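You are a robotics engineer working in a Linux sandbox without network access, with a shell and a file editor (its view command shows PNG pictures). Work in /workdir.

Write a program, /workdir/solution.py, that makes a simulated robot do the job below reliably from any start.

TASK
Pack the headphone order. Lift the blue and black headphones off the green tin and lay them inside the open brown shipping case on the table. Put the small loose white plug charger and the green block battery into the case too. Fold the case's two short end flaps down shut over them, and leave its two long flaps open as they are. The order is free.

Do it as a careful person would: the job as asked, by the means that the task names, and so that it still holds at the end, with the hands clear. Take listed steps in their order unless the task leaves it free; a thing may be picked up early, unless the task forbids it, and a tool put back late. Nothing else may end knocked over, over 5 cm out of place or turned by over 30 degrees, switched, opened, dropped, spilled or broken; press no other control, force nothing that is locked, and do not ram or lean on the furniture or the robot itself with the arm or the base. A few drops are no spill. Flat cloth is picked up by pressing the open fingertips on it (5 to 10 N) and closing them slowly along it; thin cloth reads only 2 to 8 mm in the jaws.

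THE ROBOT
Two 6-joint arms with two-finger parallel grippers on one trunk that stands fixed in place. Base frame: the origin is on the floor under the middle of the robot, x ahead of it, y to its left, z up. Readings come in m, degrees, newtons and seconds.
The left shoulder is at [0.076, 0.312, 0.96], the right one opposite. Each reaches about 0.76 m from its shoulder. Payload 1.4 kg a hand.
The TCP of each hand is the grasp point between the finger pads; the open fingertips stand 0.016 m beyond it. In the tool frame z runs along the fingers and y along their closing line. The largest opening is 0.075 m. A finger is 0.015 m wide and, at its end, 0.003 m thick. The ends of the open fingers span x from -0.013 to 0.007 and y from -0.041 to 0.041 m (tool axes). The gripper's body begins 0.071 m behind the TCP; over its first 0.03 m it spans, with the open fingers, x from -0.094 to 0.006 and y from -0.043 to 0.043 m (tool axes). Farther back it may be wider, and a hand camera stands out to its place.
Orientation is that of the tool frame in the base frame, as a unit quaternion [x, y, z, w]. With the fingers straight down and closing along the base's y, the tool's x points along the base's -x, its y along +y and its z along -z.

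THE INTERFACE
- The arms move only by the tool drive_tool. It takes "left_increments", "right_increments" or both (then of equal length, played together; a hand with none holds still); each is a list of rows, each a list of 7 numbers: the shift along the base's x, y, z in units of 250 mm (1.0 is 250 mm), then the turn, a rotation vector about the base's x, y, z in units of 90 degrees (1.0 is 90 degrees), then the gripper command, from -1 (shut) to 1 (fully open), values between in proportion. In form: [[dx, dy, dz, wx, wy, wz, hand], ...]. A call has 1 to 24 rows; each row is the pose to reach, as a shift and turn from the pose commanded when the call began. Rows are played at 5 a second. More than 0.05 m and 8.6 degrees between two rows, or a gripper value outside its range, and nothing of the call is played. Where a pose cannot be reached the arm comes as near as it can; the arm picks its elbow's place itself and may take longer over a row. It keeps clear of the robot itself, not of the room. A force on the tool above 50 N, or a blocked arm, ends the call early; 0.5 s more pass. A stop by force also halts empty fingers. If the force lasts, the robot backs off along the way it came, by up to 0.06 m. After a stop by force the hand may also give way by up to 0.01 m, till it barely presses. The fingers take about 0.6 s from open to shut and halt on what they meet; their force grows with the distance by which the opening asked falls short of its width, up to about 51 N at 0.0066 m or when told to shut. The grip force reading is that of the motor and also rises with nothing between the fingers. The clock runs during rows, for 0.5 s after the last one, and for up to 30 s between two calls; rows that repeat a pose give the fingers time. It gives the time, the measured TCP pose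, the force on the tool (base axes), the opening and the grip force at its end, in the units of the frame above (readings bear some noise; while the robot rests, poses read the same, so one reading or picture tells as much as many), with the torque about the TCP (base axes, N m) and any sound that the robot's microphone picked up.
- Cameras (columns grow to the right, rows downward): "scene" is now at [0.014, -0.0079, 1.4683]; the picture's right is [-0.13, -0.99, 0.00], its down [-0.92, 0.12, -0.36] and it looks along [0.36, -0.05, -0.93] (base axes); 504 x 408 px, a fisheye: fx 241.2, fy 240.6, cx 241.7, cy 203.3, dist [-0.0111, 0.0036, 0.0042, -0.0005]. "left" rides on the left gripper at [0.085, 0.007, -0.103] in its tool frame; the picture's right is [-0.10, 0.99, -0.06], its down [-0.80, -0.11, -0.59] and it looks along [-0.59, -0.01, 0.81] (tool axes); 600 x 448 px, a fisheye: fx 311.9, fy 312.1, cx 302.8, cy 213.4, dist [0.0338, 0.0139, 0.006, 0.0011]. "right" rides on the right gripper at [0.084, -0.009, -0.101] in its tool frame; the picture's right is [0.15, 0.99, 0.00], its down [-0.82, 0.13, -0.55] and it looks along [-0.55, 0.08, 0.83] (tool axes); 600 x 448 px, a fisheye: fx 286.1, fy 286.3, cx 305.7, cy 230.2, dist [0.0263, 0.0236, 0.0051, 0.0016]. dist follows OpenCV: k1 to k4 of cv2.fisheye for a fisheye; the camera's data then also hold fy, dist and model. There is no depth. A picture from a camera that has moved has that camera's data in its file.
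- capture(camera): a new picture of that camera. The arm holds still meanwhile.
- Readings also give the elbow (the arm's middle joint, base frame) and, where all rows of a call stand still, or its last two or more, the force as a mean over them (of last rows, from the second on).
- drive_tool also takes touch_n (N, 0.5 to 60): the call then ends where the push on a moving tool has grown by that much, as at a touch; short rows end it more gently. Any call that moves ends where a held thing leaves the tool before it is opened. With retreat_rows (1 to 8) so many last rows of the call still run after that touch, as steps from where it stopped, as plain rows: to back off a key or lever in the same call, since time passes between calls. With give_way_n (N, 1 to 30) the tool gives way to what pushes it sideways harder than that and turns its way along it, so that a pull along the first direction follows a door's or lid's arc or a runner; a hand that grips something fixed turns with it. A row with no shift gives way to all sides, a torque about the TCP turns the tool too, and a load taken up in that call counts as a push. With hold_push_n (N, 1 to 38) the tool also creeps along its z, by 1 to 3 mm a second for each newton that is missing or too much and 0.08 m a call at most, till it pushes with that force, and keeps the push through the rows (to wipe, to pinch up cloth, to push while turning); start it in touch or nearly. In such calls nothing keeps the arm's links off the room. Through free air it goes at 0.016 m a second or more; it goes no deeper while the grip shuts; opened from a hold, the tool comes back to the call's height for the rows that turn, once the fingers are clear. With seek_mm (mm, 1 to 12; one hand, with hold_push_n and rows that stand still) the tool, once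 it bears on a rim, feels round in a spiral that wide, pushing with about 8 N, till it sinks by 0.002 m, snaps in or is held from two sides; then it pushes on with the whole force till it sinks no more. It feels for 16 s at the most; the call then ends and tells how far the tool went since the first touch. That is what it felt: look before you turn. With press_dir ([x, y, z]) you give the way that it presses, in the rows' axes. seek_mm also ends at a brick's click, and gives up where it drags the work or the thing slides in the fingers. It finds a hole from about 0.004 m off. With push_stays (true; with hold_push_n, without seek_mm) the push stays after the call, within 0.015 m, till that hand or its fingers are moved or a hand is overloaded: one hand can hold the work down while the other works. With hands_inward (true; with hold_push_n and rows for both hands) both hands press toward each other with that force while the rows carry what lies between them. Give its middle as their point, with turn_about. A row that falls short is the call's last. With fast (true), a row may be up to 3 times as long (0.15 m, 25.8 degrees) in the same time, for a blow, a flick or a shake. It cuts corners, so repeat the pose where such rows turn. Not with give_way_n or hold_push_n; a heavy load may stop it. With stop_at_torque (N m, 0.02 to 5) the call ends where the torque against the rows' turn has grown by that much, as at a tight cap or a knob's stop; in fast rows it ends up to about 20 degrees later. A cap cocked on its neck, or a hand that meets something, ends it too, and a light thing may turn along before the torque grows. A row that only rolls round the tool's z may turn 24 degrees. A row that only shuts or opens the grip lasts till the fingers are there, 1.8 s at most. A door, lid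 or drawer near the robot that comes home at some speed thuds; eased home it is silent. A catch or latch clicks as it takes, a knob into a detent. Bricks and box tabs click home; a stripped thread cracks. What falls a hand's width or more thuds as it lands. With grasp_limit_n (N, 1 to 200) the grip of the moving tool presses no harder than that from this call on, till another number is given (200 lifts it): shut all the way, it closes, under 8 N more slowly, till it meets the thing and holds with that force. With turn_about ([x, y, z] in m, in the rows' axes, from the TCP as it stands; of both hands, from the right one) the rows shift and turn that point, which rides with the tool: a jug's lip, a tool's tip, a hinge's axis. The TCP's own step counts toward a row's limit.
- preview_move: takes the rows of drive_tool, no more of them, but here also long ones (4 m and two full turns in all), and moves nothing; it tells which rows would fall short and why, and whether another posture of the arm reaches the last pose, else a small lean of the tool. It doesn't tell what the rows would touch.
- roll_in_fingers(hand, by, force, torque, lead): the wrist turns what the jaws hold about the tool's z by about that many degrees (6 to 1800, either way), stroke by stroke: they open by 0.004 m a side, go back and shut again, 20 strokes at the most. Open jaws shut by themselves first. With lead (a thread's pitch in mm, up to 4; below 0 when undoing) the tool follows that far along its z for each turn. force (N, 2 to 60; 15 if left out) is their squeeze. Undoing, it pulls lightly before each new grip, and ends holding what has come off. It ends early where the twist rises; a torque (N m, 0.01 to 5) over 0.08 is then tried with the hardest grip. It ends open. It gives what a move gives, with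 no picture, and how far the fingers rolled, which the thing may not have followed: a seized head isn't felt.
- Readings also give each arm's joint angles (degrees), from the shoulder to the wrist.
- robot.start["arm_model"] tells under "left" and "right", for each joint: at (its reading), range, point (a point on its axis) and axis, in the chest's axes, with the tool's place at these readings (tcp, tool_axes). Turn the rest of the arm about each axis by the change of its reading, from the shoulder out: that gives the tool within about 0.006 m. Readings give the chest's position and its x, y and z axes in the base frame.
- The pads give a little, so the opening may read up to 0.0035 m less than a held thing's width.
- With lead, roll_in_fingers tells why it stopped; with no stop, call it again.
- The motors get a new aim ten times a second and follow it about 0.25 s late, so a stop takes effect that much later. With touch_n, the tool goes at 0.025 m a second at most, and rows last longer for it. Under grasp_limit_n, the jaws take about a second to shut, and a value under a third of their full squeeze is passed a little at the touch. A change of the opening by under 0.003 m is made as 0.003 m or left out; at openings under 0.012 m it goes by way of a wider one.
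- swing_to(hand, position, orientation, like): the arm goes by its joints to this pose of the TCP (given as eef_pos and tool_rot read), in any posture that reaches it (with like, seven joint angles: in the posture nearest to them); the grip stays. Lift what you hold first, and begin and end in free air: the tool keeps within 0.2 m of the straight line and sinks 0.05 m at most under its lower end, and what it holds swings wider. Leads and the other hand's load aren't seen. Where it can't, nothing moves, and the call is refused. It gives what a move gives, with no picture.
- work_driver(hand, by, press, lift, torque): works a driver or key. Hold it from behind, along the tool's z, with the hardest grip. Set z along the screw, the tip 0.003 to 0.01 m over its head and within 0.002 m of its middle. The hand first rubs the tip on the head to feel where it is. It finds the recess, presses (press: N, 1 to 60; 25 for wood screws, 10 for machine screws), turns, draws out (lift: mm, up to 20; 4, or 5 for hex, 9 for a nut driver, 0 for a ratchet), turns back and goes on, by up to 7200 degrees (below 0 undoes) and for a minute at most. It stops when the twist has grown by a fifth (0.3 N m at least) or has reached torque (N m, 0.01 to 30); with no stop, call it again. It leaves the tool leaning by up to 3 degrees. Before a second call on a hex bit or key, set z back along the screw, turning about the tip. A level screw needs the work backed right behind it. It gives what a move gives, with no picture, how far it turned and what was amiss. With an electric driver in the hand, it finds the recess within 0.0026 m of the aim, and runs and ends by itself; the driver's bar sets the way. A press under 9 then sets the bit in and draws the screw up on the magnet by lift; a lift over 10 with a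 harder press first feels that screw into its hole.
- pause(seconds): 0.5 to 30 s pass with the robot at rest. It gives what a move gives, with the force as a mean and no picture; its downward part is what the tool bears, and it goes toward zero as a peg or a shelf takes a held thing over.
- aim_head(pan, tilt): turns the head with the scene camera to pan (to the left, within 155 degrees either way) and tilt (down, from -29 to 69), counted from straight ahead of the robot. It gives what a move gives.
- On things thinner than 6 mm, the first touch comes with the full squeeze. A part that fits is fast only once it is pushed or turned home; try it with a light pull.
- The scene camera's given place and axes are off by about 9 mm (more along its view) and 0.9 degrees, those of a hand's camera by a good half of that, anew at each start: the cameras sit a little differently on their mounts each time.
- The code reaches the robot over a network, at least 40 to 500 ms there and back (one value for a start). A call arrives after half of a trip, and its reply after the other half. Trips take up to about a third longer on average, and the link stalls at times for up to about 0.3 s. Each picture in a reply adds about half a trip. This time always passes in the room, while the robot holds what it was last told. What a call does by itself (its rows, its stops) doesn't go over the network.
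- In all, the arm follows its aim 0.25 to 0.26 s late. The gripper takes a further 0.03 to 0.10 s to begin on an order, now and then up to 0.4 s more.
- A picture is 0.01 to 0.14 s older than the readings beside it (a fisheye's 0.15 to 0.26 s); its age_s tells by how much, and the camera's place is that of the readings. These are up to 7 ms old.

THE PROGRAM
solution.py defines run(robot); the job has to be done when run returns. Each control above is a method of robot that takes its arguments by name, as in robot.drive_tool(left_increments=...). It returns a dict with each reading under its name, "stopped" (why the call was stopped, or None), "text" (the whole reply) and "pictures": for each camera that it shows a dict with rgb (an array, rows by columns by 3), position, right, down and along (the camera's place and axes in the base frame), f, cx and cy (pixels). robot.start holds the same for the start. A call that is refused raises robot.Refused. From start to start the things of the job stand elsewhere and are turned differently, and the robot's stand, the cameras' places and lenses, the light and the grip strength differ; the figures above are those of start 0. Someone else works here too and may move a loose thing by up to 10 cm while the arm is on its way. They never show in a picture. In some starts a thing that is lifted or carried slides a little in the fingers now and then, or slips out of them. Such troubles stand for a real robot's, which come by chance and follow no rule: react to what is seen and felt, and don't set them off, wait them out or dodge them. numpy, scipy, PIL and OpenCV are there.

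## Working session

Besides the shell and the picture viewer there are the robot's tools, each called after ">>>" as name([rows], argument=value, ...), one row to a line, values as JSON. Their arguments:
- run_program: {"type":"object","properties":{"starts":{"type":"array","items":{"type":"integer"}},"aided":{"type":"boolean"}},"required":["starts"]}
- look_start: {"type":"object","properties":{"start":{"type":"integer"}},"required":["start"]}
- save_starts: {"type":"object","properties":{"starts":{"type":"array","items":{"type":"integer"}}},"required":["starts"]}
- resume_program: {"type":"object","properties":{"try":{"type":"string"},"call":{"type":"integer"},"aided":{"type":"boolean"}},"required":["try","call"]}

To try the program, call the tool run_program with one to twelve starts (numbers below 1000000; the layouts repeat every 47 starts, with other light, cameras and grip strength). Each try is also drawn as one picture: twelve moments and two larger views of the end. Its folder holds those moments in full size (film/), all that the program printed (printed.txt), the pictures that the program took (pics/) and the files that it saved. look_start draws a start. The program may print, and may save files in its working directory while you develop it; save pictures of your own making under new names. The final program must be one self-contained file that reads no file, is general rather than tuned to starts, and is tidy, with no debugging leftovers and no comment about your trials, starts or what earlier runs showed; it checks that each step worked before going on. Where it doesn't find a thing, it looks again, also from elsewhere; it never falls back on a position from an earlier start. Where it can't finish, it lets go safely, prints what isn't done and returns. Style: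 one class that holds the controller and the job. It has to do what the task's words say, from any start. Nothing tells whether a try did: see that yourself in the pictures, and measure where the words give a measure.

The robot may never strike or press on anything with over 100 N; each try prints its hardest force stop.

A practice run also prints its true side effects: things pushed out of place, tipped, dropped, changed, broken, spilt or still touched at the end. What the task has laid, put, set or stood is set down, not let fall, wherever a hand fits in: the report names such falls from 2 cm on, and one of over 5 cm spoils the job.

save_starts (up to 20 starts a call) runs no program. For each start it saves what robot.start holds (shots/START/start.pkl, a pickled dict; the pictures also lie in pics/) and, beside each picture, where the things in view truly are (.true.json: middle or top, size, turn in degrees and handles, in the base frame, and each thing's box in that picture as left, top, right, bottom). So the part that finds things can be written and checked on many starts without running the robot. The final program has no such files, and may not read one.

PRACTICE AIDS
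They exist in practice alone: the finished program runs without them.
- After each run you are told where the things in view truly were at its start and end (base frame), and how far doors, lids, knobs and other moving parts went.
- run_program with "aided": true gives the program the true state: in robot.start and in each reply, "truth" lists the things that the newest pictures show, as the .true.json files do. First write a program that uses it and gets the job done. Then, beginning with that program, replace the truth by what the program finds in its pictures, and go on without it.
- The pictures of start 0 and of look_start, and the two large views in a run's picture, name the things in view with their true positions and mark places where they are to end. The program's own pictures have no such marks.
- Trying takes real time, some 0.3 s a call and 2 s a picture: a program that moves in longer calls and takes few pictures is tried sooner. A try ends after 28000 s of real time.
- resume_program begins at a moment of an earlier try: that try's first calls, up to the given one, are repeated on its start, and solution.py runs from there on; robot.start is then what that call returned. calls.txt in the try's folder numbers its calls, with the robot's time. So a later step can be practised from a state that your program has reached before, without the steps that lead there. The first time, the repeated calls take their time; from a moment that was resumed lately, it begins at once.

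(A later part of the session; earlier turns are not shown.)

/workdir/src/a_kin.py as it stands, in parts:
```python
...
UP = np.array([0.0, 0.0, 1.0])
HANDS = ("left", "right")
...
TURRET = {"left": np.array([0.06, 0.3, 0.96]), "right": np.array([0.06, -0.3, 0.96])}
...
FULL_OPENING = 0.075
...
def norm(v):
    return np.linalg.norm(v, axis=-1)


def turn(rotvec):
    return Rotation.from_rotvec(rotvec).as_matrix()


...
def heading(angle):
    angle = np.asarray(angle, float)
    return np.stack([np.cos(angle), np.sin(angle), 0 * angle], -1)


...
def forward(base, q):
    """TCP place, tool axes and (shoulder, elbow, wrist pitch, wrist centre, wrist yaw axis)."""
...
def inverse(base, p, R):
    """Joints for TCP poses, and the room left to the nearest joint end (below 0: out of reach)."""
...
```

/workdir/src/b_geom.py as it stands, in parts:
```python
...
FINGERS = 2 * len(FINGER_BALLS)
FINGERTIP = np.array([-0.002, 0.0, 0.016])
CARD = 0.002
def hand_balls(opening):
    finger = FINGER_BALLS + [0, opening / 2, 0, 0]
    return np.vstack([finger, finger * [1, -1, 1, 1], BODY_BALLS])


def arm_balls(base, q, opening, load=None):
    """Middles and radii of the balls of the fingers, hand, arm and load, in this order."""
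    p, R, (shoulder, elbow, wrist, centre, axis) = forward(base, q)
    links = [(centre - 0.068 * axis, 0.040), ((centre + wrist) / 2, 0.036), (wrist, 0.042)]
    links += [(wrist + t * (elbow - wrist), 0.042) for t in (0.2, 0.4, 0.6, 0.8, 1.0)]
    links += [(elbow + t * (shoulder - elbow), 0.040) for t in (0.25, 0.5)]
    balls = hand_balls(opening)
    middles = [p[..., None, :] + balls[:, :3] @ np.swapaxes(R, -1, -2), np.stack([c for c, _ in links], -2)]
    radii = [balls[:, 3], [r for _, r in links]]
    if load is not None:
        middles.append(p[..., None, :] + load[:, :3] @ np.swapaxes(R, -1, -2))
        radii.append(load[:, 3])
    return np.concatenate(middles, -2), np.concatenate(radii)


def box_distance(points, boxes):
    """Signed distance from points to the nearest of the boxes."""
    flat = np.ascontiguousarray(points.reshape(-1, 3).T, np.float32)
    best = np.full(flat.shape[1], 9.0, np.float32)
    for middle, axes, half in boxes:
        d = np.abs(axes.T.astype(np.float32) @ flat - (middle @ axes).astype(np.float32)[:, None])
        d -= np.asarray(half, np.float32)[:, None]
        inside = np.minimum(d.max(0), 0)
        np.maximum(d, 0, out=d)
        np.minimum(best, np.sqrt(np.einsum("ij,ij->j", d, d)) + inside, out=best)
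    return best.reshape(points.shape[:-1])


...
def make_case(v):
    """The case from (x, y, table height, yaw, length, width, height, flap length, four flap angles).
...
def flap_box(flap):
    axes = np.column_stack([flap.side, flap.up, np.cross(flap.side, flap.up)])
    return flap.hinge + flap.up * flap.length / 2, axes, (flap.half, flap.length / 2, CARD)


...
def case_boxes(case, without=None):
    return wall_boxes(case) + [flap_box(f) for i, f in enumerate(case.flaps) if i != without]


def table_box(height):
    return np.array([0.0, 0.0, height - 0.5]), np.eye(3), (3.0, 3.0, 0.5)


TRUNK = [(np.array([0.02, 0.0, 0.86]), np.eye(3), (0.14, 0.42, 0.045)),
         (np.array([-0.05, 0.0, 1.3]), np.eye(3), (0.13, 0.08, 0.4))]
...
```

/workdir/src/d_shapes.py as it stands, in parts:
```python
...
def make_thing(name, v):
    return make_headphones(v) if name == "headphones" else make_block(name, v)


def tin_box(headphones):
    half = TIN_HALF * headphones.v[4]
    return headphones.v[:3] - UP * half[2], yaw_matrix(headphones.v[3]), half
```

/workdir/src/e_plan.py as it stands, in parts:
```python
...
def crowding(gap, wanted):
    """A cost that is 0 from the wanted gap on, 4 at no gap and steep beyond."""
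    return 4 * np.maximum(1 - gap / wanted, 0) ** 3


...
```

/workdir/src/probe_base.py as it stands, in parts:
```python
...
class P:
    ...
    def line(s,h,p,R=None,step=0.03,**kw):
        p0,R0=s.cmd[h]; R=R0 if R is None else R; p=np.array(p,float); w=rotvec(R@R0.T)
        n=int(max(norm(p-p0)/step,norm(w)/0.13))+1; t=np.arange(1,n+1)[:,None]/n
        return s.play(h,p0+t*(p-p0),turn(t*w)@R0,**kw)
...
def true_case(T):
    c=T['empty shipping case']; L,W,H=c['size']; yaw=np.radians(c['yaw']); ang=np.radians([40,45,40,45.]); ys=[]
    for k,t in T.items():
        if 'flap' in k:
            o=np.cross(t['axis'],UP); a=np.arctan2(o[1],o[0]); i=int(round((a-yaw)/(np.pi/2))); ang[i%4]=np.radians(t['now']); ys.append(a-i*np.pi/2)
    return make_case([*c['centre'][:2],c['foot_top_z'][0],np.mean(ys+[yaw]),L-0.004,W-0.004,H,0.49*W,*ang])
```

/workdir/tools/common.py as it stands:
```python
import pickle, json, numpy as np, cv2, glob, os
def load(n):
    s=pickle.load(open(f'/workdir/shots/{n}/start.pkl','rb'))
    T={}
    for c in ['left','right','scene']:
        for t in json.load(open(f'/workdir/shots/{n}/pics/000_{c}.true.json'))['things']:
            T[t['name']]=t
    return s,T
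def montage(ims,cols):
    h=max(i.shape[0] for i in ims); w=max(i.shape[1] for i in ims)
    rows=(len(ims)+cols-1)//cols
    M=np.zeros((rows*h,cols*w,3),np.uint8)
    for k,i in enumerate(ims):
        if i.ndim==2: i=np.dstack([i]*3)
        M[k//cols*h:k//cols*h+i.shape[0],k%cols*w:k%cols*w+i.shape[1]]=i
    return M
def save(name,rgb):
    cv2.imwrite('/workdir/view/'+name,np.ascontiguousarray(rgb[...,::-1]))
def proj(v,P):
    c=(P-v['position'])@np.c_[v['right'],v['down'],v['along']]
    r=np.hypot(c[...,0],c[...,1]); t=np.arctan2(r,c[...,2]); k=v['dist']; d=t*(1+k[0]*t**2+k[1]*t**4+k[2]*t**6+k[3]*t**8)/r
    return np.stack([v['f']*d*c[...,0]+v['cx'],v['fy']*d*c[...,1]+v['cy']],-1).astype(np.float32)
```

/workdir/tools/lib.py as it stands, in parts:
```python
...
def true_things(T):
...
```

```bash
cd /workdir && cat > src/f_flap.py <<'E'


# ---------------------------------------------------------------- planning the folding of a flap
SHUT = -np.pi / 2


def with_flap(case, index, angle):
    v = case.v.copy()
    v[8 + index] = angle
    return make_case(v)


def pushing(base, flap, u, boxes):
    """Postures in which the shut fingers bear on a flap's outside, and their costs.

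    A sample holds the fingertip's place along and away from the hinge, the tool's pitch, yaw and roll.
    """
    outside = np.cross(flap.side, flap.up)
    tip = flap.hinge + u[:, :1] * flap.side + u[:, 1:2] * flap.up
    bearing = np.arctan2(tip[:, 1] - base[1], tip[:, 0] - base[0])
    R = forward(base, np.c_[bearing, 0 * u[:, :2], u[:, 2:]])[1]
    finger = hand_balls(0.0)[:FINGERS]
    local = (tip[:, None] - flap.hinge + (finger[:, :3] - FINGERTIP) @ np.swapaxes(R, 1, 2)) @ flap_box(flap)[1]
    beside = np.hypot(np.maximum(np.abs(local[..., 0]) - flap.half, 0), np.maximum(local[..., 1] - flap.length, 0))
    thick = np.sqrt(np.maximum(finger[:, 3] ** 2 - beside ** 2, 0))
    lift = np.where(beside < finger[:, 3] + 0.003, thick + CARD - local[..., 2], 0).max(1)
    q, room = inverse(base, tip + lift[:, None] * outside - R @ FINGERTIP, R)
    lever = np.hypot(u[:, 1], lift)
    inset = np.minimum(flap.half - np.abs(u[:, 0]), flap.length - lever)
    cost = np.where(room < 0, 50 - 200 * room, 0.3 * np.exp(-np.abs(room) / 0.08))
    cost += crowding(inset, 0.032) + crowding(u[:, 1] - 0.015, 0.07) + (lift / 0.04) ** 2
    middles, radii = arm_balls(base, q[room >= 0], 0.0)
    rest = box_distance(middles[:, FINGERS:], [flap_box(flap)]) - radii[FINGERS:]
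    cost[room >= 0] += crowding((box_distance(middles, boxes) - radii).min(1), 0.03) + crowding(rest.min(1), 0.03)
    return q, cost


def plan_stroke(base, case, index, boxes):
    """Postures that push a flap from just outside of where it stands toward shut, and their costs."""
    rng, flap = np.random.default_rng(0), case.flaps[index]
    angles = np.linspace(flap.angle + 0.15, SHUT, int((flap.angle + 0.15 - SHUT) / 0.14) + 2)
    low, high = np.array([[-flap.half, 0.03, 1.5, -1.3, -2.0], [flap.half, flap.length, 3.7, 1.3, 2.0]])
    u = rng.uniform(low, high, (6000, 5))
    ways, costs, total = np.zeros((len(u), 0, 6)), np.zeros((len(u), 0)), np.zeros(len(u))
    for k, angle in enumerate(np.r_[[angles[0]] * 4, angles]):
        q, cost = pushing(base, with_flap(case, index, angle).flaps[index], u, boxes)
        total = cost + (total if k > 4 else 0)
        order = np.argsort(total)
        cells = np.floor((u[order] - low) / (high - low) * 9) @ 20.0 ** np.arange(5)
        keep = order[np.sort(np.unique(cells, return_index=True)[1])[:100]]
        parent = np.r_[keep, rng.choice(keep, 1400)]
        noise = rng.normal(0, 0.04, (len(parent), 5)) * (rng.random((len(parent), 5)) < 0.6)
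        noise[:len(keep)] = 0
        ways, costs = np.concatenate([ways, q[:, None]], 1)[parent], np.c_[costs, cost][parent]
        u, total = u[parent] + noise * (high - low), total[parent] + 2 * norm(noise)
    return Rec(way=ways[0, 4:], costs=costs[0, 4:], angles=angles)
E
python - <<'E'
import re
s=open('/workdir/src/e_plan.py').read()
s=s.replace('''    """A cost that is 0 from the wanted gap on, 4 at no gap and steep beyond."""
    return 4 * np.maximum(1 - gap / wanted, 0) ** 3''','''    """A cost that is 0 from the wanted gap on, 1 at a little under half of it and 10 at no gap."""
    return 10 * np.maximum(1 - gap / wanted, 0) ** 4''')
open('/workdir/src/e_plan.py','w').write(s)
E
cat > tools/t_flap.py <<'E'
from lib import *
for n in map(int,sys.argv[1:]):
    s,T=load(n); case=true_case(T); th=true_things(T); tin=tin_box(th['headphones']); o=f'{n:2d}'; t0=time.time()
    for i in sorted((0,2),key=lambda i:case.flaps[i].hinge[0]):
        boxes=case_boxes(case,i)+TRUNK[:1]+[tin,table_box(case.table+0.03)]
        ps={h:plan_stroke(TURRET[h],case,i,boxes) for h in HANDS}; h=min(ps,key=lambda h:ps[h].costs.max()); p=ps[h]
        o+=' | %3d %s %.2f %4.1f'%(np.degrees(case.flaps[i].angle),h[0],norm((case.flaps[i].hinge-TURRET[h])[:2]),p.costs.max())
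        if p.costs.max()>1.5: o+=' '+' '.join('%.0f'%c for c in p.costs)
        case=with_flap(case,i,SHUT)
    print(o,'%.1fs'%(time.time()-t0),flush=True)
E
cd tools && (python t_flap.py $(seq 0 23) > /tmp/a.txt & python t_flap.py $(seq 24 46) > /tmp/b.txt; wait; cat /tmp/a.txt /tmp/b.txt)
```

```text
 0 |  18 l 0.46  0.0 |  57 r 0.75 50.3 8 11 19 26 24 27 25 28 28 31 34 44 50 49 30 32 21 14 7 2 1 0.9s
 1 |  54 r 0.48  0.0 |  37 l 0.58  0.0 1.0s
 2 |  11 r 0.61  0.0 |  51 r 0.70  4.1 0 0 0 0 0 0 0 0 0 0 0 0 0 0 0 0 0 0 2 4 0.8s
 3 |  22 l 0.34  0.0 |  32 r 0.46  0.0 0.9s
 4 |  38 l 0.54  0.0 |  42 l 0.64  0.1 0.9s
 5 |  53 r 0.37  0.1 |  33 l 0.81 37.3 12 15 19 20 26 27 29 29 37 35 34 33 30 34 31 26 24 23 0.8s
 6 |  48 l 0.48  0.1 |   9 r 0.65  0.0 0.9s
 7 |  33 r 0.48  0.0 |  58 r 0.59  0.2 0.9s
 8 |  44 r 0.47  0.0 |  54 l 0.65  0.3 0.9s
 9 |  30 l 0.37  0.0 |  55 l 0.70 82.7 55 54 56 57 75 81 83 80 79 71 61 59 57 56 49 14 2 0 0 0 0 0.8s
10 |  33 r 0.56  0.0 |  22 l 0.70  0.2 0.9s
11 |  51 r 0.41  0.3 |  14 l 0.67  0.9 0.9s
12 |  22 l 0.40  0.0 |  35 l 0.69 45.8 42 46 24 18 10 6 4 4 4 3 2 4 2 0 0 0 0 0 0.9s
13 |  19 l 0.46  0.0 |  16 r 0.71  2.4 2 2 1 1 0 0 0 1 1 1 0 0 0 0 0 0 0.9s
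14 |  32 r 0.45  0.0 |  52 l 0.48  0.1 1.0s
15 |  46 l 0.51  0.3 |  24 r 0.60  3.1 3 3 2 1 1 0 0 0 0 0 0 0 0 0 0 0 0 1.0s
16 |  29 r 0.45  0.0 |  39 l 0.58  0.0 0.9s
17 |  47 r 0.48  0.0 |  14 r 0.68  2.7 1 1 1 1 0 0 1 0 1 0 1 1 3 2 0 0 0.9s
18 |  29 l 0.54  0.0 |  54 r 0.68 38.8 15 18 18 17 21 23 24 27 27 29 36 39 38 38 38 37 35 34 32 28 25 0.9s
19 |  57 r 0.44  0.0 |  50 l 0.44  0.1 1.1s
20 |  29 l 0.38  0.0 |  54 l 0.61  3.0 2 2 3 2 3 2 1 1 1 1 1 1 1 0 0 1 0 0 0 0 0 1.0s
21 |  56 l 0.61  0.1 |  14 l 0.80 10.0 10 7 5 3 3 2 1 1 1 0 0 0 0 0 0 0 0.9s
22 |  18 l 0.52  0.1 |  14 r 0.57  0.0 0.8s
23 |  42 l 0.50  0.0 |  49 r 0.72 28.9 29 25 17 11 8 8 4 4 1 1 1 1 1 0 1 1 1 1 1 1 0.9s
24 |  49 r 0.39  0.0 |  50 l 0.48  0.1 1.0s
25 |  20 l 0.42  0.0 |  29 r 0.47  0.0 0.8s
26 |  23 r 0.47  0.0 |   9 r 0.70  2.7 3 2 1 1 1 0 0 1 0 0 0 0 0 0 0 0.8s
27 |  39 r 0.37  0.0 |  32 l 0.37  0.0 0.9s
28 |  38 l 0.38  0.1 |  14 r 0.60  0.1 0.9s
29 |  17 r 0.54  0.0 |  37 r 0.48  0.0 0.8s
30 |  55 l 0.31  0.1 |  19 r 0.86 44.8 41 45 42 43 43 41 43 42 38 43 35 30 29 27 32 23 0.8s
31 |  36 l 0.58  0.0 |  58 l 0.73  7.0 1 0 0 0 1 0 0 0 0 0 0 1 0 0 0 0 0 1 2 5 7 0.9s
32 |  33 l 0.46  0.0 |  44 r 0.60  0.0 0.9s
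33 |  28 l 0.41  0.0 |  44 r 0.71  9.6 6 10 8 2 2 2 1 3 2 0 0 0 0 0 0 0 0 0 0 0.8s
34 |  41 r 0.53  0.0 |  46 r 0.72  3.7 2 3 3 4 2 2 3 1 1 0 0 0 1 1 0 0 0 0 0 0 0.9s
35 |  51 l 0.61  0.1 |  54 l 0.57  0.1 0.9s
36 |  18 l 0.40  0.0 |  19 r 0.57  0.1 0.8s
37 |  47 r 0.48  0.1 |  31 l 0.74  1.6 1 2 1 2 1 2 1 1 0 0 0 0 0 0 0 0 0 0 0.9s
38 |  22 l 0.46  0.0 |  43 r 0.51  0.0 0.9s
39 |  14 l 0.68  0.1 |  18 r 0.68  0.2 0.8s
40 |  48 r 0.62  0.1 |  55 l 0.69  0.2 0.9s
41 |  31 r 0.57  0.0 |  47 l 0.72 14.0 0 0 0 0 0 0 0 0 0 0 0 1 1 2 3 6 12 14 13 14 0.8s
42 |  42 r 0.42  0.0 |  29 l 0.74 12.5 13 12 4 3 2 1 1 1 1 0 0 0 0 0 0 0 0 0 0.9s
43 |  27 l 0.45  0.0 |  39 r 0.63  2.2 1 2 2 2 1 1 1 0 0 0 1 0 0 0 1 1 2 1 0 1.0s
44 |  23 l 0.33  0.0 |  14 r 0.79  6.0 6 6 4 2 2 2 1 0 0 0 0 0 0 0 0 0 0.8s
45 |  40 r 0.54  0.1 |  18 r 0.59  0.0 0.9s
46 |  16 l 0.44  0.0 |  31 l 0.60  0.2 0.8s
```

```bash
cd /workdir && python - <<'E'
s=open('src/b_geom.py').read()
old=s[s.index('def arm_balls'):s.index('def box_distance')]
new='''def arm_balls(base, q, opening, load=None):
    """Middles and radii of the balls of the fingers, hand, arm and load, in this order."""
    p, R, (shoulder, elbow, wrist, centre, axis) = forward(base, q)
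    links = [(centre - 0.068 * axis, 0.040), ((centre + wrist) / 2, 0.036), (wrist, 0.042)]
    links += [(wrist + t * (elbow - wrist), 0.042) for t in (0.2, 0.4, 0.6, 0.8, 1.0)]
    links += [(elbow + t * (shoulder - elbow), 0.040) for t in (0.25, 0.5)]
    balls = hand_balls(opening)
    middles = [p[..., None, :] + balls[:, :3] @ np.swapaxes(R, -1, -2), np.stack([c for c, _ in links], -2)]
    radii = [balls[:, 3], [r for _, r in links]]
    if load is not None:
        middles.append(p[..., None, :] + load[:, :3] @ np.swapaxes(R, -1, -2))
        radii.append(load[:, 3])
    return np.concatenate(middles, -2), np.concatenate(radii)


'''
E
cat > src/e_plan.py <<'E'


# ---------------------------------------------------------------- planning grips and places
FLOOR = 0.005
HOPELESS = 100.0


def tool_down(across, tilt):
    """Axes of a tool that closes along a heading and points down, but for a tilt about that line."""
    y, level = heading(across + 0 * tilt), heading(across + np.pi / 2 + 0 * tilt)
    z = np.sin(tilt)[..., None] * level - np.cos(tilt)[..., None] * UP
    return np.stack([np.cross(y, z), y, z], -1)


def tool_toward(base, points, u):
    """Tool axes from a pitch, yaw and roll in the upright plane through the arm's base and each point."""
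    bearing = np.arctan2(points[..., 1] - base[1], points[..., 0] - base[0]) + 0 * u[..., 0]
    return forward(base, np.concatenate([bearing[..., None], 0 * u[..., :2], u], -1))[1]


def crowding(gap, wanted):
    """A cost that is 0 from the wanted gap on, 1 at a little under half of it and 10 at no gap."""
    short = np.maximum(1 - gap / wanted, 0)
    return 10 * np.minimum(short ** 4, short)


def pose_arm(base, p, R, opening):
    """Joints for tool poses and their cost in reach; for those nearly in reach also the arm's balls."""
    q, room = inverse(base, p, R)
    cost = np.where(room < 0, 8 - 40 * room, 0.4 * np.exp(-np.abs(room) / 0.08))
    near = room > -0.4
    cost[~near] += HOPELESS
    middles, radii = arm_balls(base, q[near], opening)
    middles += (p[near] - forward(base, q[near])[0])[:, None]
    return q, cost, near, middles, radii


def posture_cost(base, p, R, opening, boxes, grounds):
    """Joints for tool poses, and a cost for reach, for crowding the boxes and for touching the grounds."""
    q, cost, near, middles, radii = pose_arm(base, p, R, opening)
    over = box_distance(middles, grounds) - radii
    cost[near] += (crowding((box_distance(middles, boxes) - radii).min(-1), 0.028)
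                   + crowding(over[:, :FINGERS].min(-1) + 0.003, 0.012) + crowding(over[:, FINGERS:].min(-1), 0.02))
    return q, cost


def varied_best(u, cost, low, high, count):
    """Indices of the best samples, no two of them alike."""
    order = np.argsort(cost)
    cells = np.floor((u[order] - low) / (high - low) * 9) @ 20.0 ** np.arange(u.shape[1])
    return order[np.sort(np.unique(cells, return_index=True)[1])[:count]]


def evolve(cost_of, u, low, high, rounds=8):
    """The best of a set of samples after some rounds of varying the better ones."""
    rng, cost = np.random.default_rng(1), cost_of(u)
    for k in range(rounds):
        if k > 1 and cost.min() > HOPELESS:
            break
        keep = varied_best(u, cost, low, high, 6 * (rounds - k))
        noise = rng.normal(0, 0.15 * 0.75 ** k, (600, len(low))) * (rng.random((600, len(low))) < 0.5)
        varied = np.clip(u[rng.choice(keep, 600)] + noise * (high - low), low, high)
        u, cost = np.vstack([u[keep], varied]), np.r_[cost[keep], cost_of(varied)]
    return u[cost.argmin()], cost.min()


def plan_transfer(base, thing, grip, across, case, boxes, grounds, kept_free):
    """The best pose to take a thing by a grip together with the best pose to lay it in the case.

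    A sample holds the tool's tilt, lean and swivel at the thing, its slide and rise on the thing,
    the thing's place in the case, its turn, and its slant there about x and y.
    """
    wide, narrow = min(grip.width + 0.044, FULL_OPENING), grip.width + 0.016
    along = heading(across + np.pi / 2)
    stiff = {"charger": 1.0, "battery": 2.0, "headphones": 6.0}[thing.name]
    high = np.r_[1.3, 0.45, 0.6, grip.slide, grip.rise, case.size[:2] / 2 - 0.8 * thing.radius, 4.0, 0.8, 0.8]
    high[[1, 2, 8, 9]] /= stiff ** 0.4

    def taking(u):
        true = tool_down(across, u[:, 0])
        p = grip.point + u[:, 3:4] * along + u[:, 4:5] * UP
        R = turn(u[:, 2:3] * UP) @ turn(u[:, 1:2] * along) @ true
        q, cost = posture_cost(base, p, R, wide, boxes, grounds + thing.boxes)
        return q, p, true, cost + (u[:, :5] / high[:5]) ** 2 @ [0.3, 1.2, 1.2, 0.4, 0.4]

    def laying(u, p, true):
        Q = turn(np.c_[u[:, 8:], 0 * u[:, 7]]) @ turn(u[:, 7:8] * UP)
        load = (thing.balls[:, :3] - p[:, None]) @ np.swapaxes(Q, 1, 2)
        middle = (Q @ (thing.middle - p)[..., None])[..., 0]
        tcp = case.foot + u[:, 5:7] @ case.axes.T[:2] - middle
        tcp[:, 2] = case.table + FLOOR - (load[..., 2] - thing.balls[:, 3]).min(1)
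        q, cost = posture_cost(base, tcp, Q @ true, narrow, boxes, [table_box(case.table + FLOOR - 0.002)])
        near = cost < HOPELESS
        gap = (box_distance(tcp[near, None] + load[near], boxes + kept_free) - thing.balls[:, 3]).min(1)
        cost[near] += crowding(gap, 0.028)
        settling = tcp[:, 2] + middle[:, 2] - case.table - FLOOR - (thing.middle[2] - thing.v[2])
        cost += (settling / 0.012) ** 2 + 0.4 * stiff * np.tanh(norm(u[:, 8:]) / 0.4) ** 2
        return q, tcp + middle, cost

    def total(u):
        _, p, true, cost = taking(u)
        return cost + laying(u, p, true)[2]

    rng = np.random.default_rng(0)
    u = rng.uniform(-1, 1, (5000, 10)) * high
    u[:, [1, 2, 8, 9]] *= rng.random((len(u), 1)) ** 0.5
    cost = taking(u[:1500])[3]
    if cost.min() > 40:
        return Rec(cost=np.inf, taken=np.inf)
    u[:, :5] = u[rng.choice(np.argsort(cost)[:max((cost < cost.min() + 3).sum(), 20)], len(u)), :5]
    best, cost = evolve(total, u, -high, high)
    take, p, true, taken = taking(best[None])
    lay, middle, _ = laying(best[None], p, true)
    laid = np.r_[middle[0, :2], case.table + FLOOR, thing.v[3] + best[7], thing.v[4:]]
    return Rec(cost=cost, taken=taken[0], u=best, take=take[0], lay=lay[0], wide=wide, narrow=narrow, width=grip.width,
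               load=np.c_[(thing.balls[:, :3] - p[0]) @ true[0], thing.balls[:, 3]], laid=make_thing(thing.name, laid))
E
cat > src/f_flap.py <<'E'


# ---------------------------------------------------------------- planning the folding of a flap
SHUT = -np.pi / 2


def with_flap(case, index, angle):
    v = case.v.copy()
    v[8 + index] = angle
    return make_case(v)


def moved_case(case, shift):
    return make_case(np.r_[case.foot + shift, case.v[3:]])


def pushing(base, flap, u, boxes):
    """Postures in which the shut fingers bear on a flap's outside, and their costs.

    A sample holds the fingertip's place along and away from the hinge, the tool's pitch, yaw and roll.
    """
    outside = np.cross(flap.side, flap.up)
    tip = flap.hinge + u[:, :1] * flap.side + u[:, 1:2] * flap.up
    R = tool_toward(base, tip, u[:, 2:])
    finger = hand_balls(0.0)[:FINGERS]
    local = (tip[:, None] - flap.hinge + (finger[:, :3] - FINGERTIP) @ np.swapaxes(R, 1, 2)) @ flap_box(flap)[1]
    beside = np.hypot(np.maximum(np.abs(local[..., 0]) - flap.half, 0), np.maximum(local[..., 1] - flap.length, 0))
    thick = np.sqrt(np.maximum(finger[:, 3] ** 2 - beside ** 2, 0))
    lift = np.where(beside < finger[:, 3] + 0.003, thick + CARD - local[..., 2], 0).max(1)
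    q, cost, near, middles, radii = pose_arm(base, tip + lift[:, None] * outside - R @ FINGERTIP, R, 0.0)
    inset = np.minimum(flap.half - np.abs(u[:, 0]), flap.length - np.hypot(u[:, 1], lift))
    cost += crowding(inset, 0.032) + crowding(u[:, 1] - 0.01, 0.07) + (lift / 0.04) ** 2
    rest = box_distance(middles[:, FINGERS:], [flap_box(flap)]) - radii[FINGERS:]
    cost[near] += crowding((box_distance(middles, boxes) - radii).min(1), 0.03) + crowding(rest.min(1), 0.03)
    return q, cost


def push_limits(flap):
    return np.array([[-flap.half, 0.03, 1.5, -1.3, -2.0], [flap.half, flap.length, 3.7, 1.3, 2.0]])


def first_push(base, case, index, boxes):
    """The best sample for setting the fingers just outside of a flap, and its cost."""
    flap = with_flap(case, index, case.flaps[index].angle + 0.15).flaps[index]
    low, high = push_limits(flap)
    u = np.random.default_rng(0).uniform(low, high, (5000, 5))
    return evolve(lambda x: pushing(base, flap, x, boxes)[1], u, low, high)


def plan_stroke(base, case, index, boxes):
    """Postures that push a flap from just outside of where it stands toward shut, and their costs."""
    rng, flap = np.random.default_rng(0), case.flaps[index]
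    angles = np.linspace(flap.angle + 0.15, SHUT, int((flap.angle + 0.15 - SHUT) / 0.14) + 2)
    low, high = push_limits(flap)
    u = first_push(base, case, index, boxes)[0][None]
    ways, costs, total = np.zeros((1, 0, 6)), np.zeros((1, 0)), np.zeros(1)
    for angle in angles:
        q, cost = pushing(base, with_flap(case, index, angle).flaps[index], u, boxes)
        keep = varied_best(u, total + cost, low, high, 40)
        parent = np.r_[keep, rng.choice(keep, 1000)]
        noise = rng.normal(0, 0.04, (len(parent), 5)) * (rng.random((len(parent), 5)) < 0.6)
        noise[:len(keep)] = 0
        ways, costs = np.concatenate([ways, q[:, None]], 1)[parent], np.c_[costs, cost][parent]
        u, total = u[parent] + noise * (high - low), (total + cost)[parent] + 2 * norm(noise)
    return Rec(way=ways[0], costs=costs[0], angles=angles)
E
cat > tools/t_flap.py <<'E'
from lib import *
for n in map(int,sys.argv[1:]):
    s,T=load(n); case=true_case(T); th=true_things(T); tin=tin_box(th['headphones']); o=f'{n:2d}'; t0=time.time()
    i=max((0,2),key=lambda i:case.flaps[i].hinge[0]); o+=' %3d'%np.degrees(case.flaps[i].angle)
    for d in (0,0.02,0.04,0.06,0.08,0.10):
        c=moved_case(case,-d*case.flaps[i].out)
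        boxes=case_boxes(c,i)+TRUNK[:1]+[tin,table_box(case.table+0.03)]
        c2=with_flap(c,2-i,SHUT); boxes2=case_boxes(c2,i)+TRUNK[:1]+[tin,table_box(case.table+0.03)]
        ps={h:first_push(TURRET[h],c2,i,boxes2)[1] for h in HANDS}; h=min(ps,key=ps.get); p=plan_stroke(TURRET[h],c2,i,boxes2)
        o+=' | %.2f %s %4.1f (%.1f) %4.1f'%(d,h[0],p.costs[0],first_push(TURRET[h],c,i,boxes)[1],p.costs.max())
        if p.costs[0]<1.5: break
    if d or p.costs.max()>1.5: print(o,'%.1fs'%(time.time()-t0),flush=True)
E
cat > tools/t_plan.py <<'E'
from lib import *
def best(case,th,k,tin,kept):
    t=th[k]; boxes=case_boxes(case)+TRUNK[:1]+[b for j,x in th.items() if j!=k for b in x.boxes]; ps=[]
    for h in HANDS:
        for g in t.grips:
            for f in (0,np.pi):
                p=plan_transfer(TURRET[h],t,g,g.across+f,case,boxes,[table_box(case.table),tin],kept); p.hand=h; ps.append(p)
    return min(ps,key=lambda p:p.cost)
for n in map(int,sys.argv[1:]):
    s,T=load(n); case=true_case(T); th=true_things(T); tin=tin_box(th['headphones']); o=f'{n:2d}'; t0=time.time()
    ph=best(case,th,'headphones',tin,[]); o+=' %5.1f'%ph.cost
    for k in list(th)[::-1]:
        p=best(case,th,k,tin,ph.laid.boxes if k!='headphones' else [])
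        if p.cost>1e5: o+=' | none'; continue
        th[k]=p.laid; d=np.degrees(p.u)
        o+=' | %s %s %4.1f (%.1f) t%3d l%3d w%3d s%2d'%(k[0],p.hand[0],p.cost,p.taken,d[0],d[1],d[2],norm(d[8:]))
    print(o,'%.1fs'%(time.time()-t0),flush=True)
E
cd tools && (python t_flap.py $(seq 0 46) > /tmp/a.txt & python t_plan.py $(seq 0 46) > /tmp/b.txt; wait; cat /tmp/a.txt /tmp/b.txt)
```

```text
 0  57 | 0.00 r  8.0 (8.0) 16.8 | 0.02 r  4.6 (4.6) 15.6 | 0.04 r  3.1 (3.1) 15.8 | 0.06 r  1.0 (1.0)  4.0 1.5s
 2  51 | 0.00 r  0.1 (0.1) 14.8 0.4s
 4  42 | 0.00 l  0.0 (0.0)  4.4 0.4s
 5  33 | 0.00 l  7.6 (7.6) 15.2 | 0.02 l  5.2 (5.2) 15.7 | 0.04 l  2.1 (2.1)  8.5 | 0.06 l  0.5 (0.5) 13.1 1.4s
 7  58 | 0.00 r  0.1 (0.1)  3.6 0.4s
 9  55 | 0.00 l 24.4 (25.2) 56.1 | 0.02 l 23.4 (22.6) 40.9 | 0.04 r 17.8 (17.8) 20.7 | 0.06 r 11.0 (11.0) 17.3 | 0.08 r  5.7 (5.7) 15.5 | 0.10 r  2.8 (2.8) 15.0 2.1s
10  22 | 0.00 l  0.0 (0.0)  2.9 0.3s
11  14 | 0.00 l  0.5 (0.5)  2.6 0.3s
12  35 | 0.00 l 13.4 (13.4) 17.2 | 0.02 l 12.5 (12.7) 17.2 | 0.04 l 12.1 (12.1) 16.8 | 0.06 l  7.7 (7.7)  7.7 | 0.08 l  3.6 (4.1)  9.6 | 0.10 l  1.4 (1.6)  5.8 2.0s
13  16 | 0.00 r  1.8 (1.8)  3.5 | 0.02 r  1.0 (1.0)  3.3 0.6s
15  24 | 0.00 r  1.1 (1.1)  5.0 0.4s
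17  14 | 0.00 r  0.6 (0.6)  5.6 0.3s
18  54 | 0.00 r  5.8 (5.7) 16.6 | 0.02 r  4.3 (4.5) 17.0 | 0.04 r  1.6 (1.6)  3.7 | 0.06 r  0.6 (0.6)  1.8 1.5s
20  54 | 0.00 l  1.6 (1.6)  3.8 | 0.02 l  0.6 (0.6)  1.9 0.8s
21  14 | 0.00 l  7.3 (7.3)  7.3 | 0.02 l  3.9 (3.9)  6.6 | 0.04 l  2.4 (2.4)  2.5 | 0.06 l  1.4 (1.4)  1.4 1.3s
23  49 | 0.00 r 10.4 (10.5) 16.9 | 0.02 r  5.9 (5.9) 16.5 | 0.04 r  3.7 (3.6)  4.4 | 0.06 r  1.2 (1.1)  4.0 1.4s
26   9 | 0.00 r  1.7 (1.7)  3.2 | 0.02 r  1.1 (1.1)  1.1 0.6s
30  19 | 0.00 l 23.0 (25.5) 23.0 | 0.02 r 19.9 (19.9) 19.9 | 0.04 r 15.8 (15.8) 18.0 | 0.06 r 13.6 (13.6) 15.6 | 0.08 r 12.3 (12.3) 14.7 | 0.10 l  4.2 (15.1)  4.2 1.9s
31  58 | 0.00 l  0.2 (0.2)  5.8 0.4s
33  44 | 0.00 r  3.9 (3.9) 15.4 | 0.02 r  0.9 (0.9)  4.9 0.7s
34  46 | 0.00 r  1.3 (1.3)  5.8 0.3s
37  31 | 0.00 l  0.4 (0.4) 14.6 0.3s
41  47 | 0.00 l  0.0 (0.0) 11.0 0.3s
42  29 | 0.00 l  7.0 (7.0) 15.6 | 0.02 l  2.6 (2.6)  8.9 | 0.04 l  0.8 (0.8)  9.9 1.0s
43  39 | 0.00 r  0.6 (0.6)  3.0 0.4s
44  14 | 0.00 r  4.0 (4.0)  4.0 | 0.02 r  1.7 (1.7)  1.8 | 0.04 r  0.6 (0.6)  1.7 0.9s
46  31 | 0.00 l  0.1 (0.1) 11.7 0.3s
 0   0.3 | b r  1.6 (1.2) t-27 l -1 w-13 s17 | c r  8.4 (1.2) t  0 l -2 w 28 s33 | h l  0.8 (0.2) t  3 l  0 w -1 s 2 2.9s
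 1   2.7 | b r  0.1 (0.1) t-36 l  0 w  2 s 2 | c r  0.6 (0.5) t  8 l -3 w 13 s 6 | h l  2.4 (0.5) t-40 l  1 w -2 s 8 2.4s
 2   0.9 | b l  0.2 (0.1) t-40 l  3 w -1 s 1 | c r  4.2 (0.6) t-41 l  0 w 11 s47 | h l  2.9 (0.2) t -3 l  3 w  3 s11 2.6s
 3   0.1 | b r  0.4 (0.3) t 41 l -5 w  0 s 5 | c r  0.2 (0.2) t-38 l -2 w  7 s 2 | h l  0.3 (0.1) t -6 l  0 w  1 s 1 2.9s
 4   1.5 | b r  0.3 (0.3) t-44 l -4 w -2 s 2 | c r  2.1 (1.3) t-41 l  8 w-26 s26 | h l  1.7 (0.6) t 31 l  3 w -1 s 8 3.6s
 5   1.9 | b r  0.1 (0.0) t-27 l  0 w  0 s 1 | h r  2.0 (0.7) t-62 l -3 w  2 s 7 2.8s
 6   1.9 | b r  0.5 (0.0) t-12 l  1 w  1 s23 | c r  3.2 (0.7) t 17 l -5 w-15 s46 | h l  3.1 (0.1) t-23 l  0 w  2 s19 2.4s
 7  12.6 | b r  0.1 (0.1) t 16 l -2 w -1 s 2 | c r  0.2 (0.1) t-31 l  0 w  5 s 2 | h l  7.7 (1.1) t-54 l -8 w  9 s22 2.4s
 8   1.6 | h r  1.6 (0.3) t-22 l  0 w -3 s 7 1.8s
 9   1.8 | b l  0.1 (0.1) t-30 l  0 w  4 s 2 | c r 12.2 (0.2) t-43 l  3 w  3 s16 | h l  2.8 (1.0) t-40 l  6 w  6 s 9 1.7s
10  11.7 | b r  0.6 (0.3) t-45 l  5 w  2 s 8 | c r  8.4 (0.6) t-40 l -3 w 15 s10 | h l 11.8 (0.2) t-40 l -2 w  0 s 1 1.5s
11   0.8 | b r  0.0 (0.0) t  8 l  0 w  0 s 0 | c r  1.0 (0.2) t-28 l  3 w  2 s 5 | h l  1.9 (0.5) t -4 l  2 w  6 s 9 2.4s
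12   2.4 | b r  3.3 (0.5) t 15 l 11 w -5 s26 | c r  3.6 (0.4) t-21 l  6 w -2 s31 | h l  3.1 (0.5) t-25 l -3 w  4 s12 2.2s
13   7.9 | b r  0.2 (0.1) t-32 l -1 w  2 s 7 | h l  4.2 (0.2) t-32 l  1 w -2 s22 1.5s
14   0.2 | b r  0.8 (0.7) t-32 l  4 w 12 s 3 | c r  0.1 (0.1) t-26 l  0 w  0 s 4 | h l  0.5 (0.1) t-21 l  0 w -2 s 2 2.4s
15   1.4 | b r  0.8 (0.8) t 17 l-12 w -2 s 0 | h l  1.5 (0.3) t  3 l  0 w  3 s 3 2.7s
16   2.5 | b r  0.1 (0.1) t  2 l -4 w -2 s 1 | c r  0.3 (0.2) t-43 l  0 w  0 s 3 | h l  2.4 (0.8) t-51 l -2 w -2 s 4 1.5s
17   2.9 | c r  0.2 (0.1) t-34 l  0 w -2 s 4 | h l  2.6 (0.2) t-32 l -1 w  0 s16 1.2s
18  11.7 | b r  1.7 (1.5) t-48 l  0 w -6 s 4 | c r  1.2 (0.3) t-20 l  2 w-10 s13 | h l 12.7 (0.4) t-51 l  1 w  0 s 4 2.3s
19   0.2 | b r  0.4 (0.3) t-48 l -1 w  1 s 2 | c r  0.5 (0.5) t-43 l -6 w 11 s 5 | h l  0.4 (0.1) t-21 l  1 w  0 s 1 2.4s
20   0.3 | b l  0.3 (0.2) t-10 l -6 w  4 s 7 | c r  2.2 (0.2) t-18 l  3 w -6 s25 | h l  0.8 (0.1) t  0 l  1 w -2 s 3 2.0s
21  11.7 | b r  0.3 (0.2) t 30 l  1 w -2 s 6 | c r  3.0 (2.0) t -2 l-10 w -7 s23 | h r 11.5 (1.1) t-71 l -4 w  3 s22 2.2s
22   1.5 | b r  0.4 (0.4) t-46 l -5 w  6 s 1 | c r  1.3 (0.6) t-15 l  5 w-12 s16 | h l  3.7 (0.2) t-16 l -4 w -2 s10 2.3s
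23   7.0 | b r  0.2 (0.0) t 13 l  0 w  0 s 8 | c r  0.4 (0.3) t-43 l -2 w-11 s 1 | h l  4.4 (0.2) t-35 l  0 w -3 s22 2.4s
24   0.9 | b r  3.2 (3.2) t  3 l-19 w-14 s 4 | c r  0.3 (0.3) t-30 l  3 w -4 s 5 | h l  1.0 (0.2) t-16 l -2 w  3 s 6 3.4s
25   0.1 | b r  0.2 (0.2) t-44 l  0 w -1 s 0 | c r  0.6 (0.3) t  4 l -2 w  5 s 8 | h l  1.1 (0.2) t 14 l -1 w -1 s 1 3.2s
26   1.2 | b l  2.5 (1.8) t 15 l -2 w-16 s26 | c r  1.1 (0.3) t-31 l -4 w  9 s10 | h l  3.4 (0.6) t -2 l  2 w  7 s10 2.6s
27   0.1 | b r  0.1 (0.1) t -3 l -4 w  0 s 1 | c r  0.9 (0.1) t-33 l -2 w -2 s18 | h l  0.5 (0.1) t 10 l  1 w  1 s 4 2.6s
28   0.1 | b r  0.5 (0.5) t  8 l  3 w -6 s 4 | c r  1.7 (0.8) t-41 l -3 w-16 s13 | h l  0.8 (0.3) t-11 l  3 w  1 s 7 2.9s
29   0.6 | b r  0.0 (0.0) t  0 l  0 w  0 s 0 | c r  1.1 (0.8) t-44 l -8 w 14 s 1 | h l  1.0 (0.1) t -2 l -1 w  0 s 4 3.6s
30   0.9 | b r 11.0 (0.3) t-43 l  0 w  8 s13 | c l 17.5 (17.5) t-37 l 11 w -9 s 2 | h l  1.6 (0.6) t-48 l -3 w  2 s 6 2.8s
31   5.0 | b r  0.1 (0.1) t 26 l -1 w -2 s 0 | c r  0.8 (0.8) t-20 l  1 w-19 s 5 | h l  4.6 (0.8) t-51 l -1 w -4 s12 1.9s
32   0.7 | b l  0.1 (0.1) t-36 l -1 w  0 s 1 | c r  1.8 (0.2) t-20 l  0 w  0 s30 | h l  1.4 (0.3) t-19 l  0 w -5 s 5 2.1s
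33   0.7 | b r  0.2 (0.1) t 11 l  0 w  4 s 7 | c r  1.5 (0.4) t-20 l  1 w  2 s15 | h l  1.9 (0.2) t -8 l  0 w  0 s 5 2.5s
34   2.2 | b l  0.1 (0.1) t-43 l  0 w  0 s 2 | c r  1.8 (0.5) t-35 l -3 w  7 s12 | h l  2.8 (0.6) t -8 l -7 w -5 s15 2.3s
35   1.4 | b r  0.7 (0.7) t-46 l -9 w  3 s 2 | c r  0.7 (0.4) t 27 l  0 w  0 s15 | h l  1.4 (0.1) t -1 l  0 w  1 s 2 2.3s
36   0.4 | b r  0.0 (0.0) t-23 l -1 w -1 s 1 | c r  0.3 (0.1) t-39 l -2 w  3 s11 | h l  0.6 (0.4) t -7 l -2 w -2 s 0 2.2s
37   1.7 | b r  0.9 (0.4) t  0 l -6 w -6 s25 | c r  5.1 (0.8) t-18 l  0 w  9 s22 | h l  3.7 (1.2) t-52 l-10 w  0 s 5 1.5s
38   0.9 | b r  0.0 (0.0) t  1 l  0 w  1 s 0 | c r  1.4 (0.3) t-30 l  0 w  0 s17 | h l  2.4 (0.1) t-12 l  0 w  1 s17 2.5s
39  12.6 | b r 11.8 (0.2) t-47 l  0 w -1 s 9 | c r 12.8 (1.7) t-44 l -5 w 24 s 6 | h l 12.9 (0.4) t-56 l -4 w -3 s 6 1.9s
40  11.9 | b r  6.8 (5.3) t 44 l -5 w -3 s32 | c r 17.5 (1.9) t-45 l 13 w-24 s 6 | h l 11.9 (0.2) t-49 l  1 w  1 s 4 1.3s
41   9.5 | b r 11.7 (0.1) t-23 l  1 w  2 s 9 | c r 13.7 (0.4) t-25 l  1 w-15 s30 | h l 10.8 (2.4) t-74 l -6 w-12 s27 1.7s
42   3.0 | b r  0.1 (0.1) t-37 l -1 w  0 s 1 | c r  0.5 (0.3) t -8 l -2 w 10 s10 | h l  2.9 (0.9) t-42 l  5 w  4 s 8 2.2s
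43   0.7 | b r  0.0 (0.0) t 11 l  0 w  0 s 1 | h l  0.5 (0.2) t  1 l  1 w  2 s 5 1.9s
44   0.4 | b l  0.1 (0.1) t-24 l  0 w -5 s 0 | c l  4.2 (4.0) t-25 l-10 w 15 s 8 | h l  0.6 (0.3) t-33 l  0 w  2 s 1 2.4s
45   2.1 | b r  0.1 (0.1) t-26 l  0 w -1 s 3 | c r  1.4 (0.7) t-20 l  0 w -4 s19 | h l  4.1 (0.6) t-37 l -1 w  2 s15 2.2s
46   0.4 | b l  5.7 (5.6) t-51 l 19 w -4 s 6 | c l 22.6 (22.4) t-49 l-19 w 18 s 6 | h l  0.5 (0.3) t-18 l -5 w -1 s 3 2.0s
```

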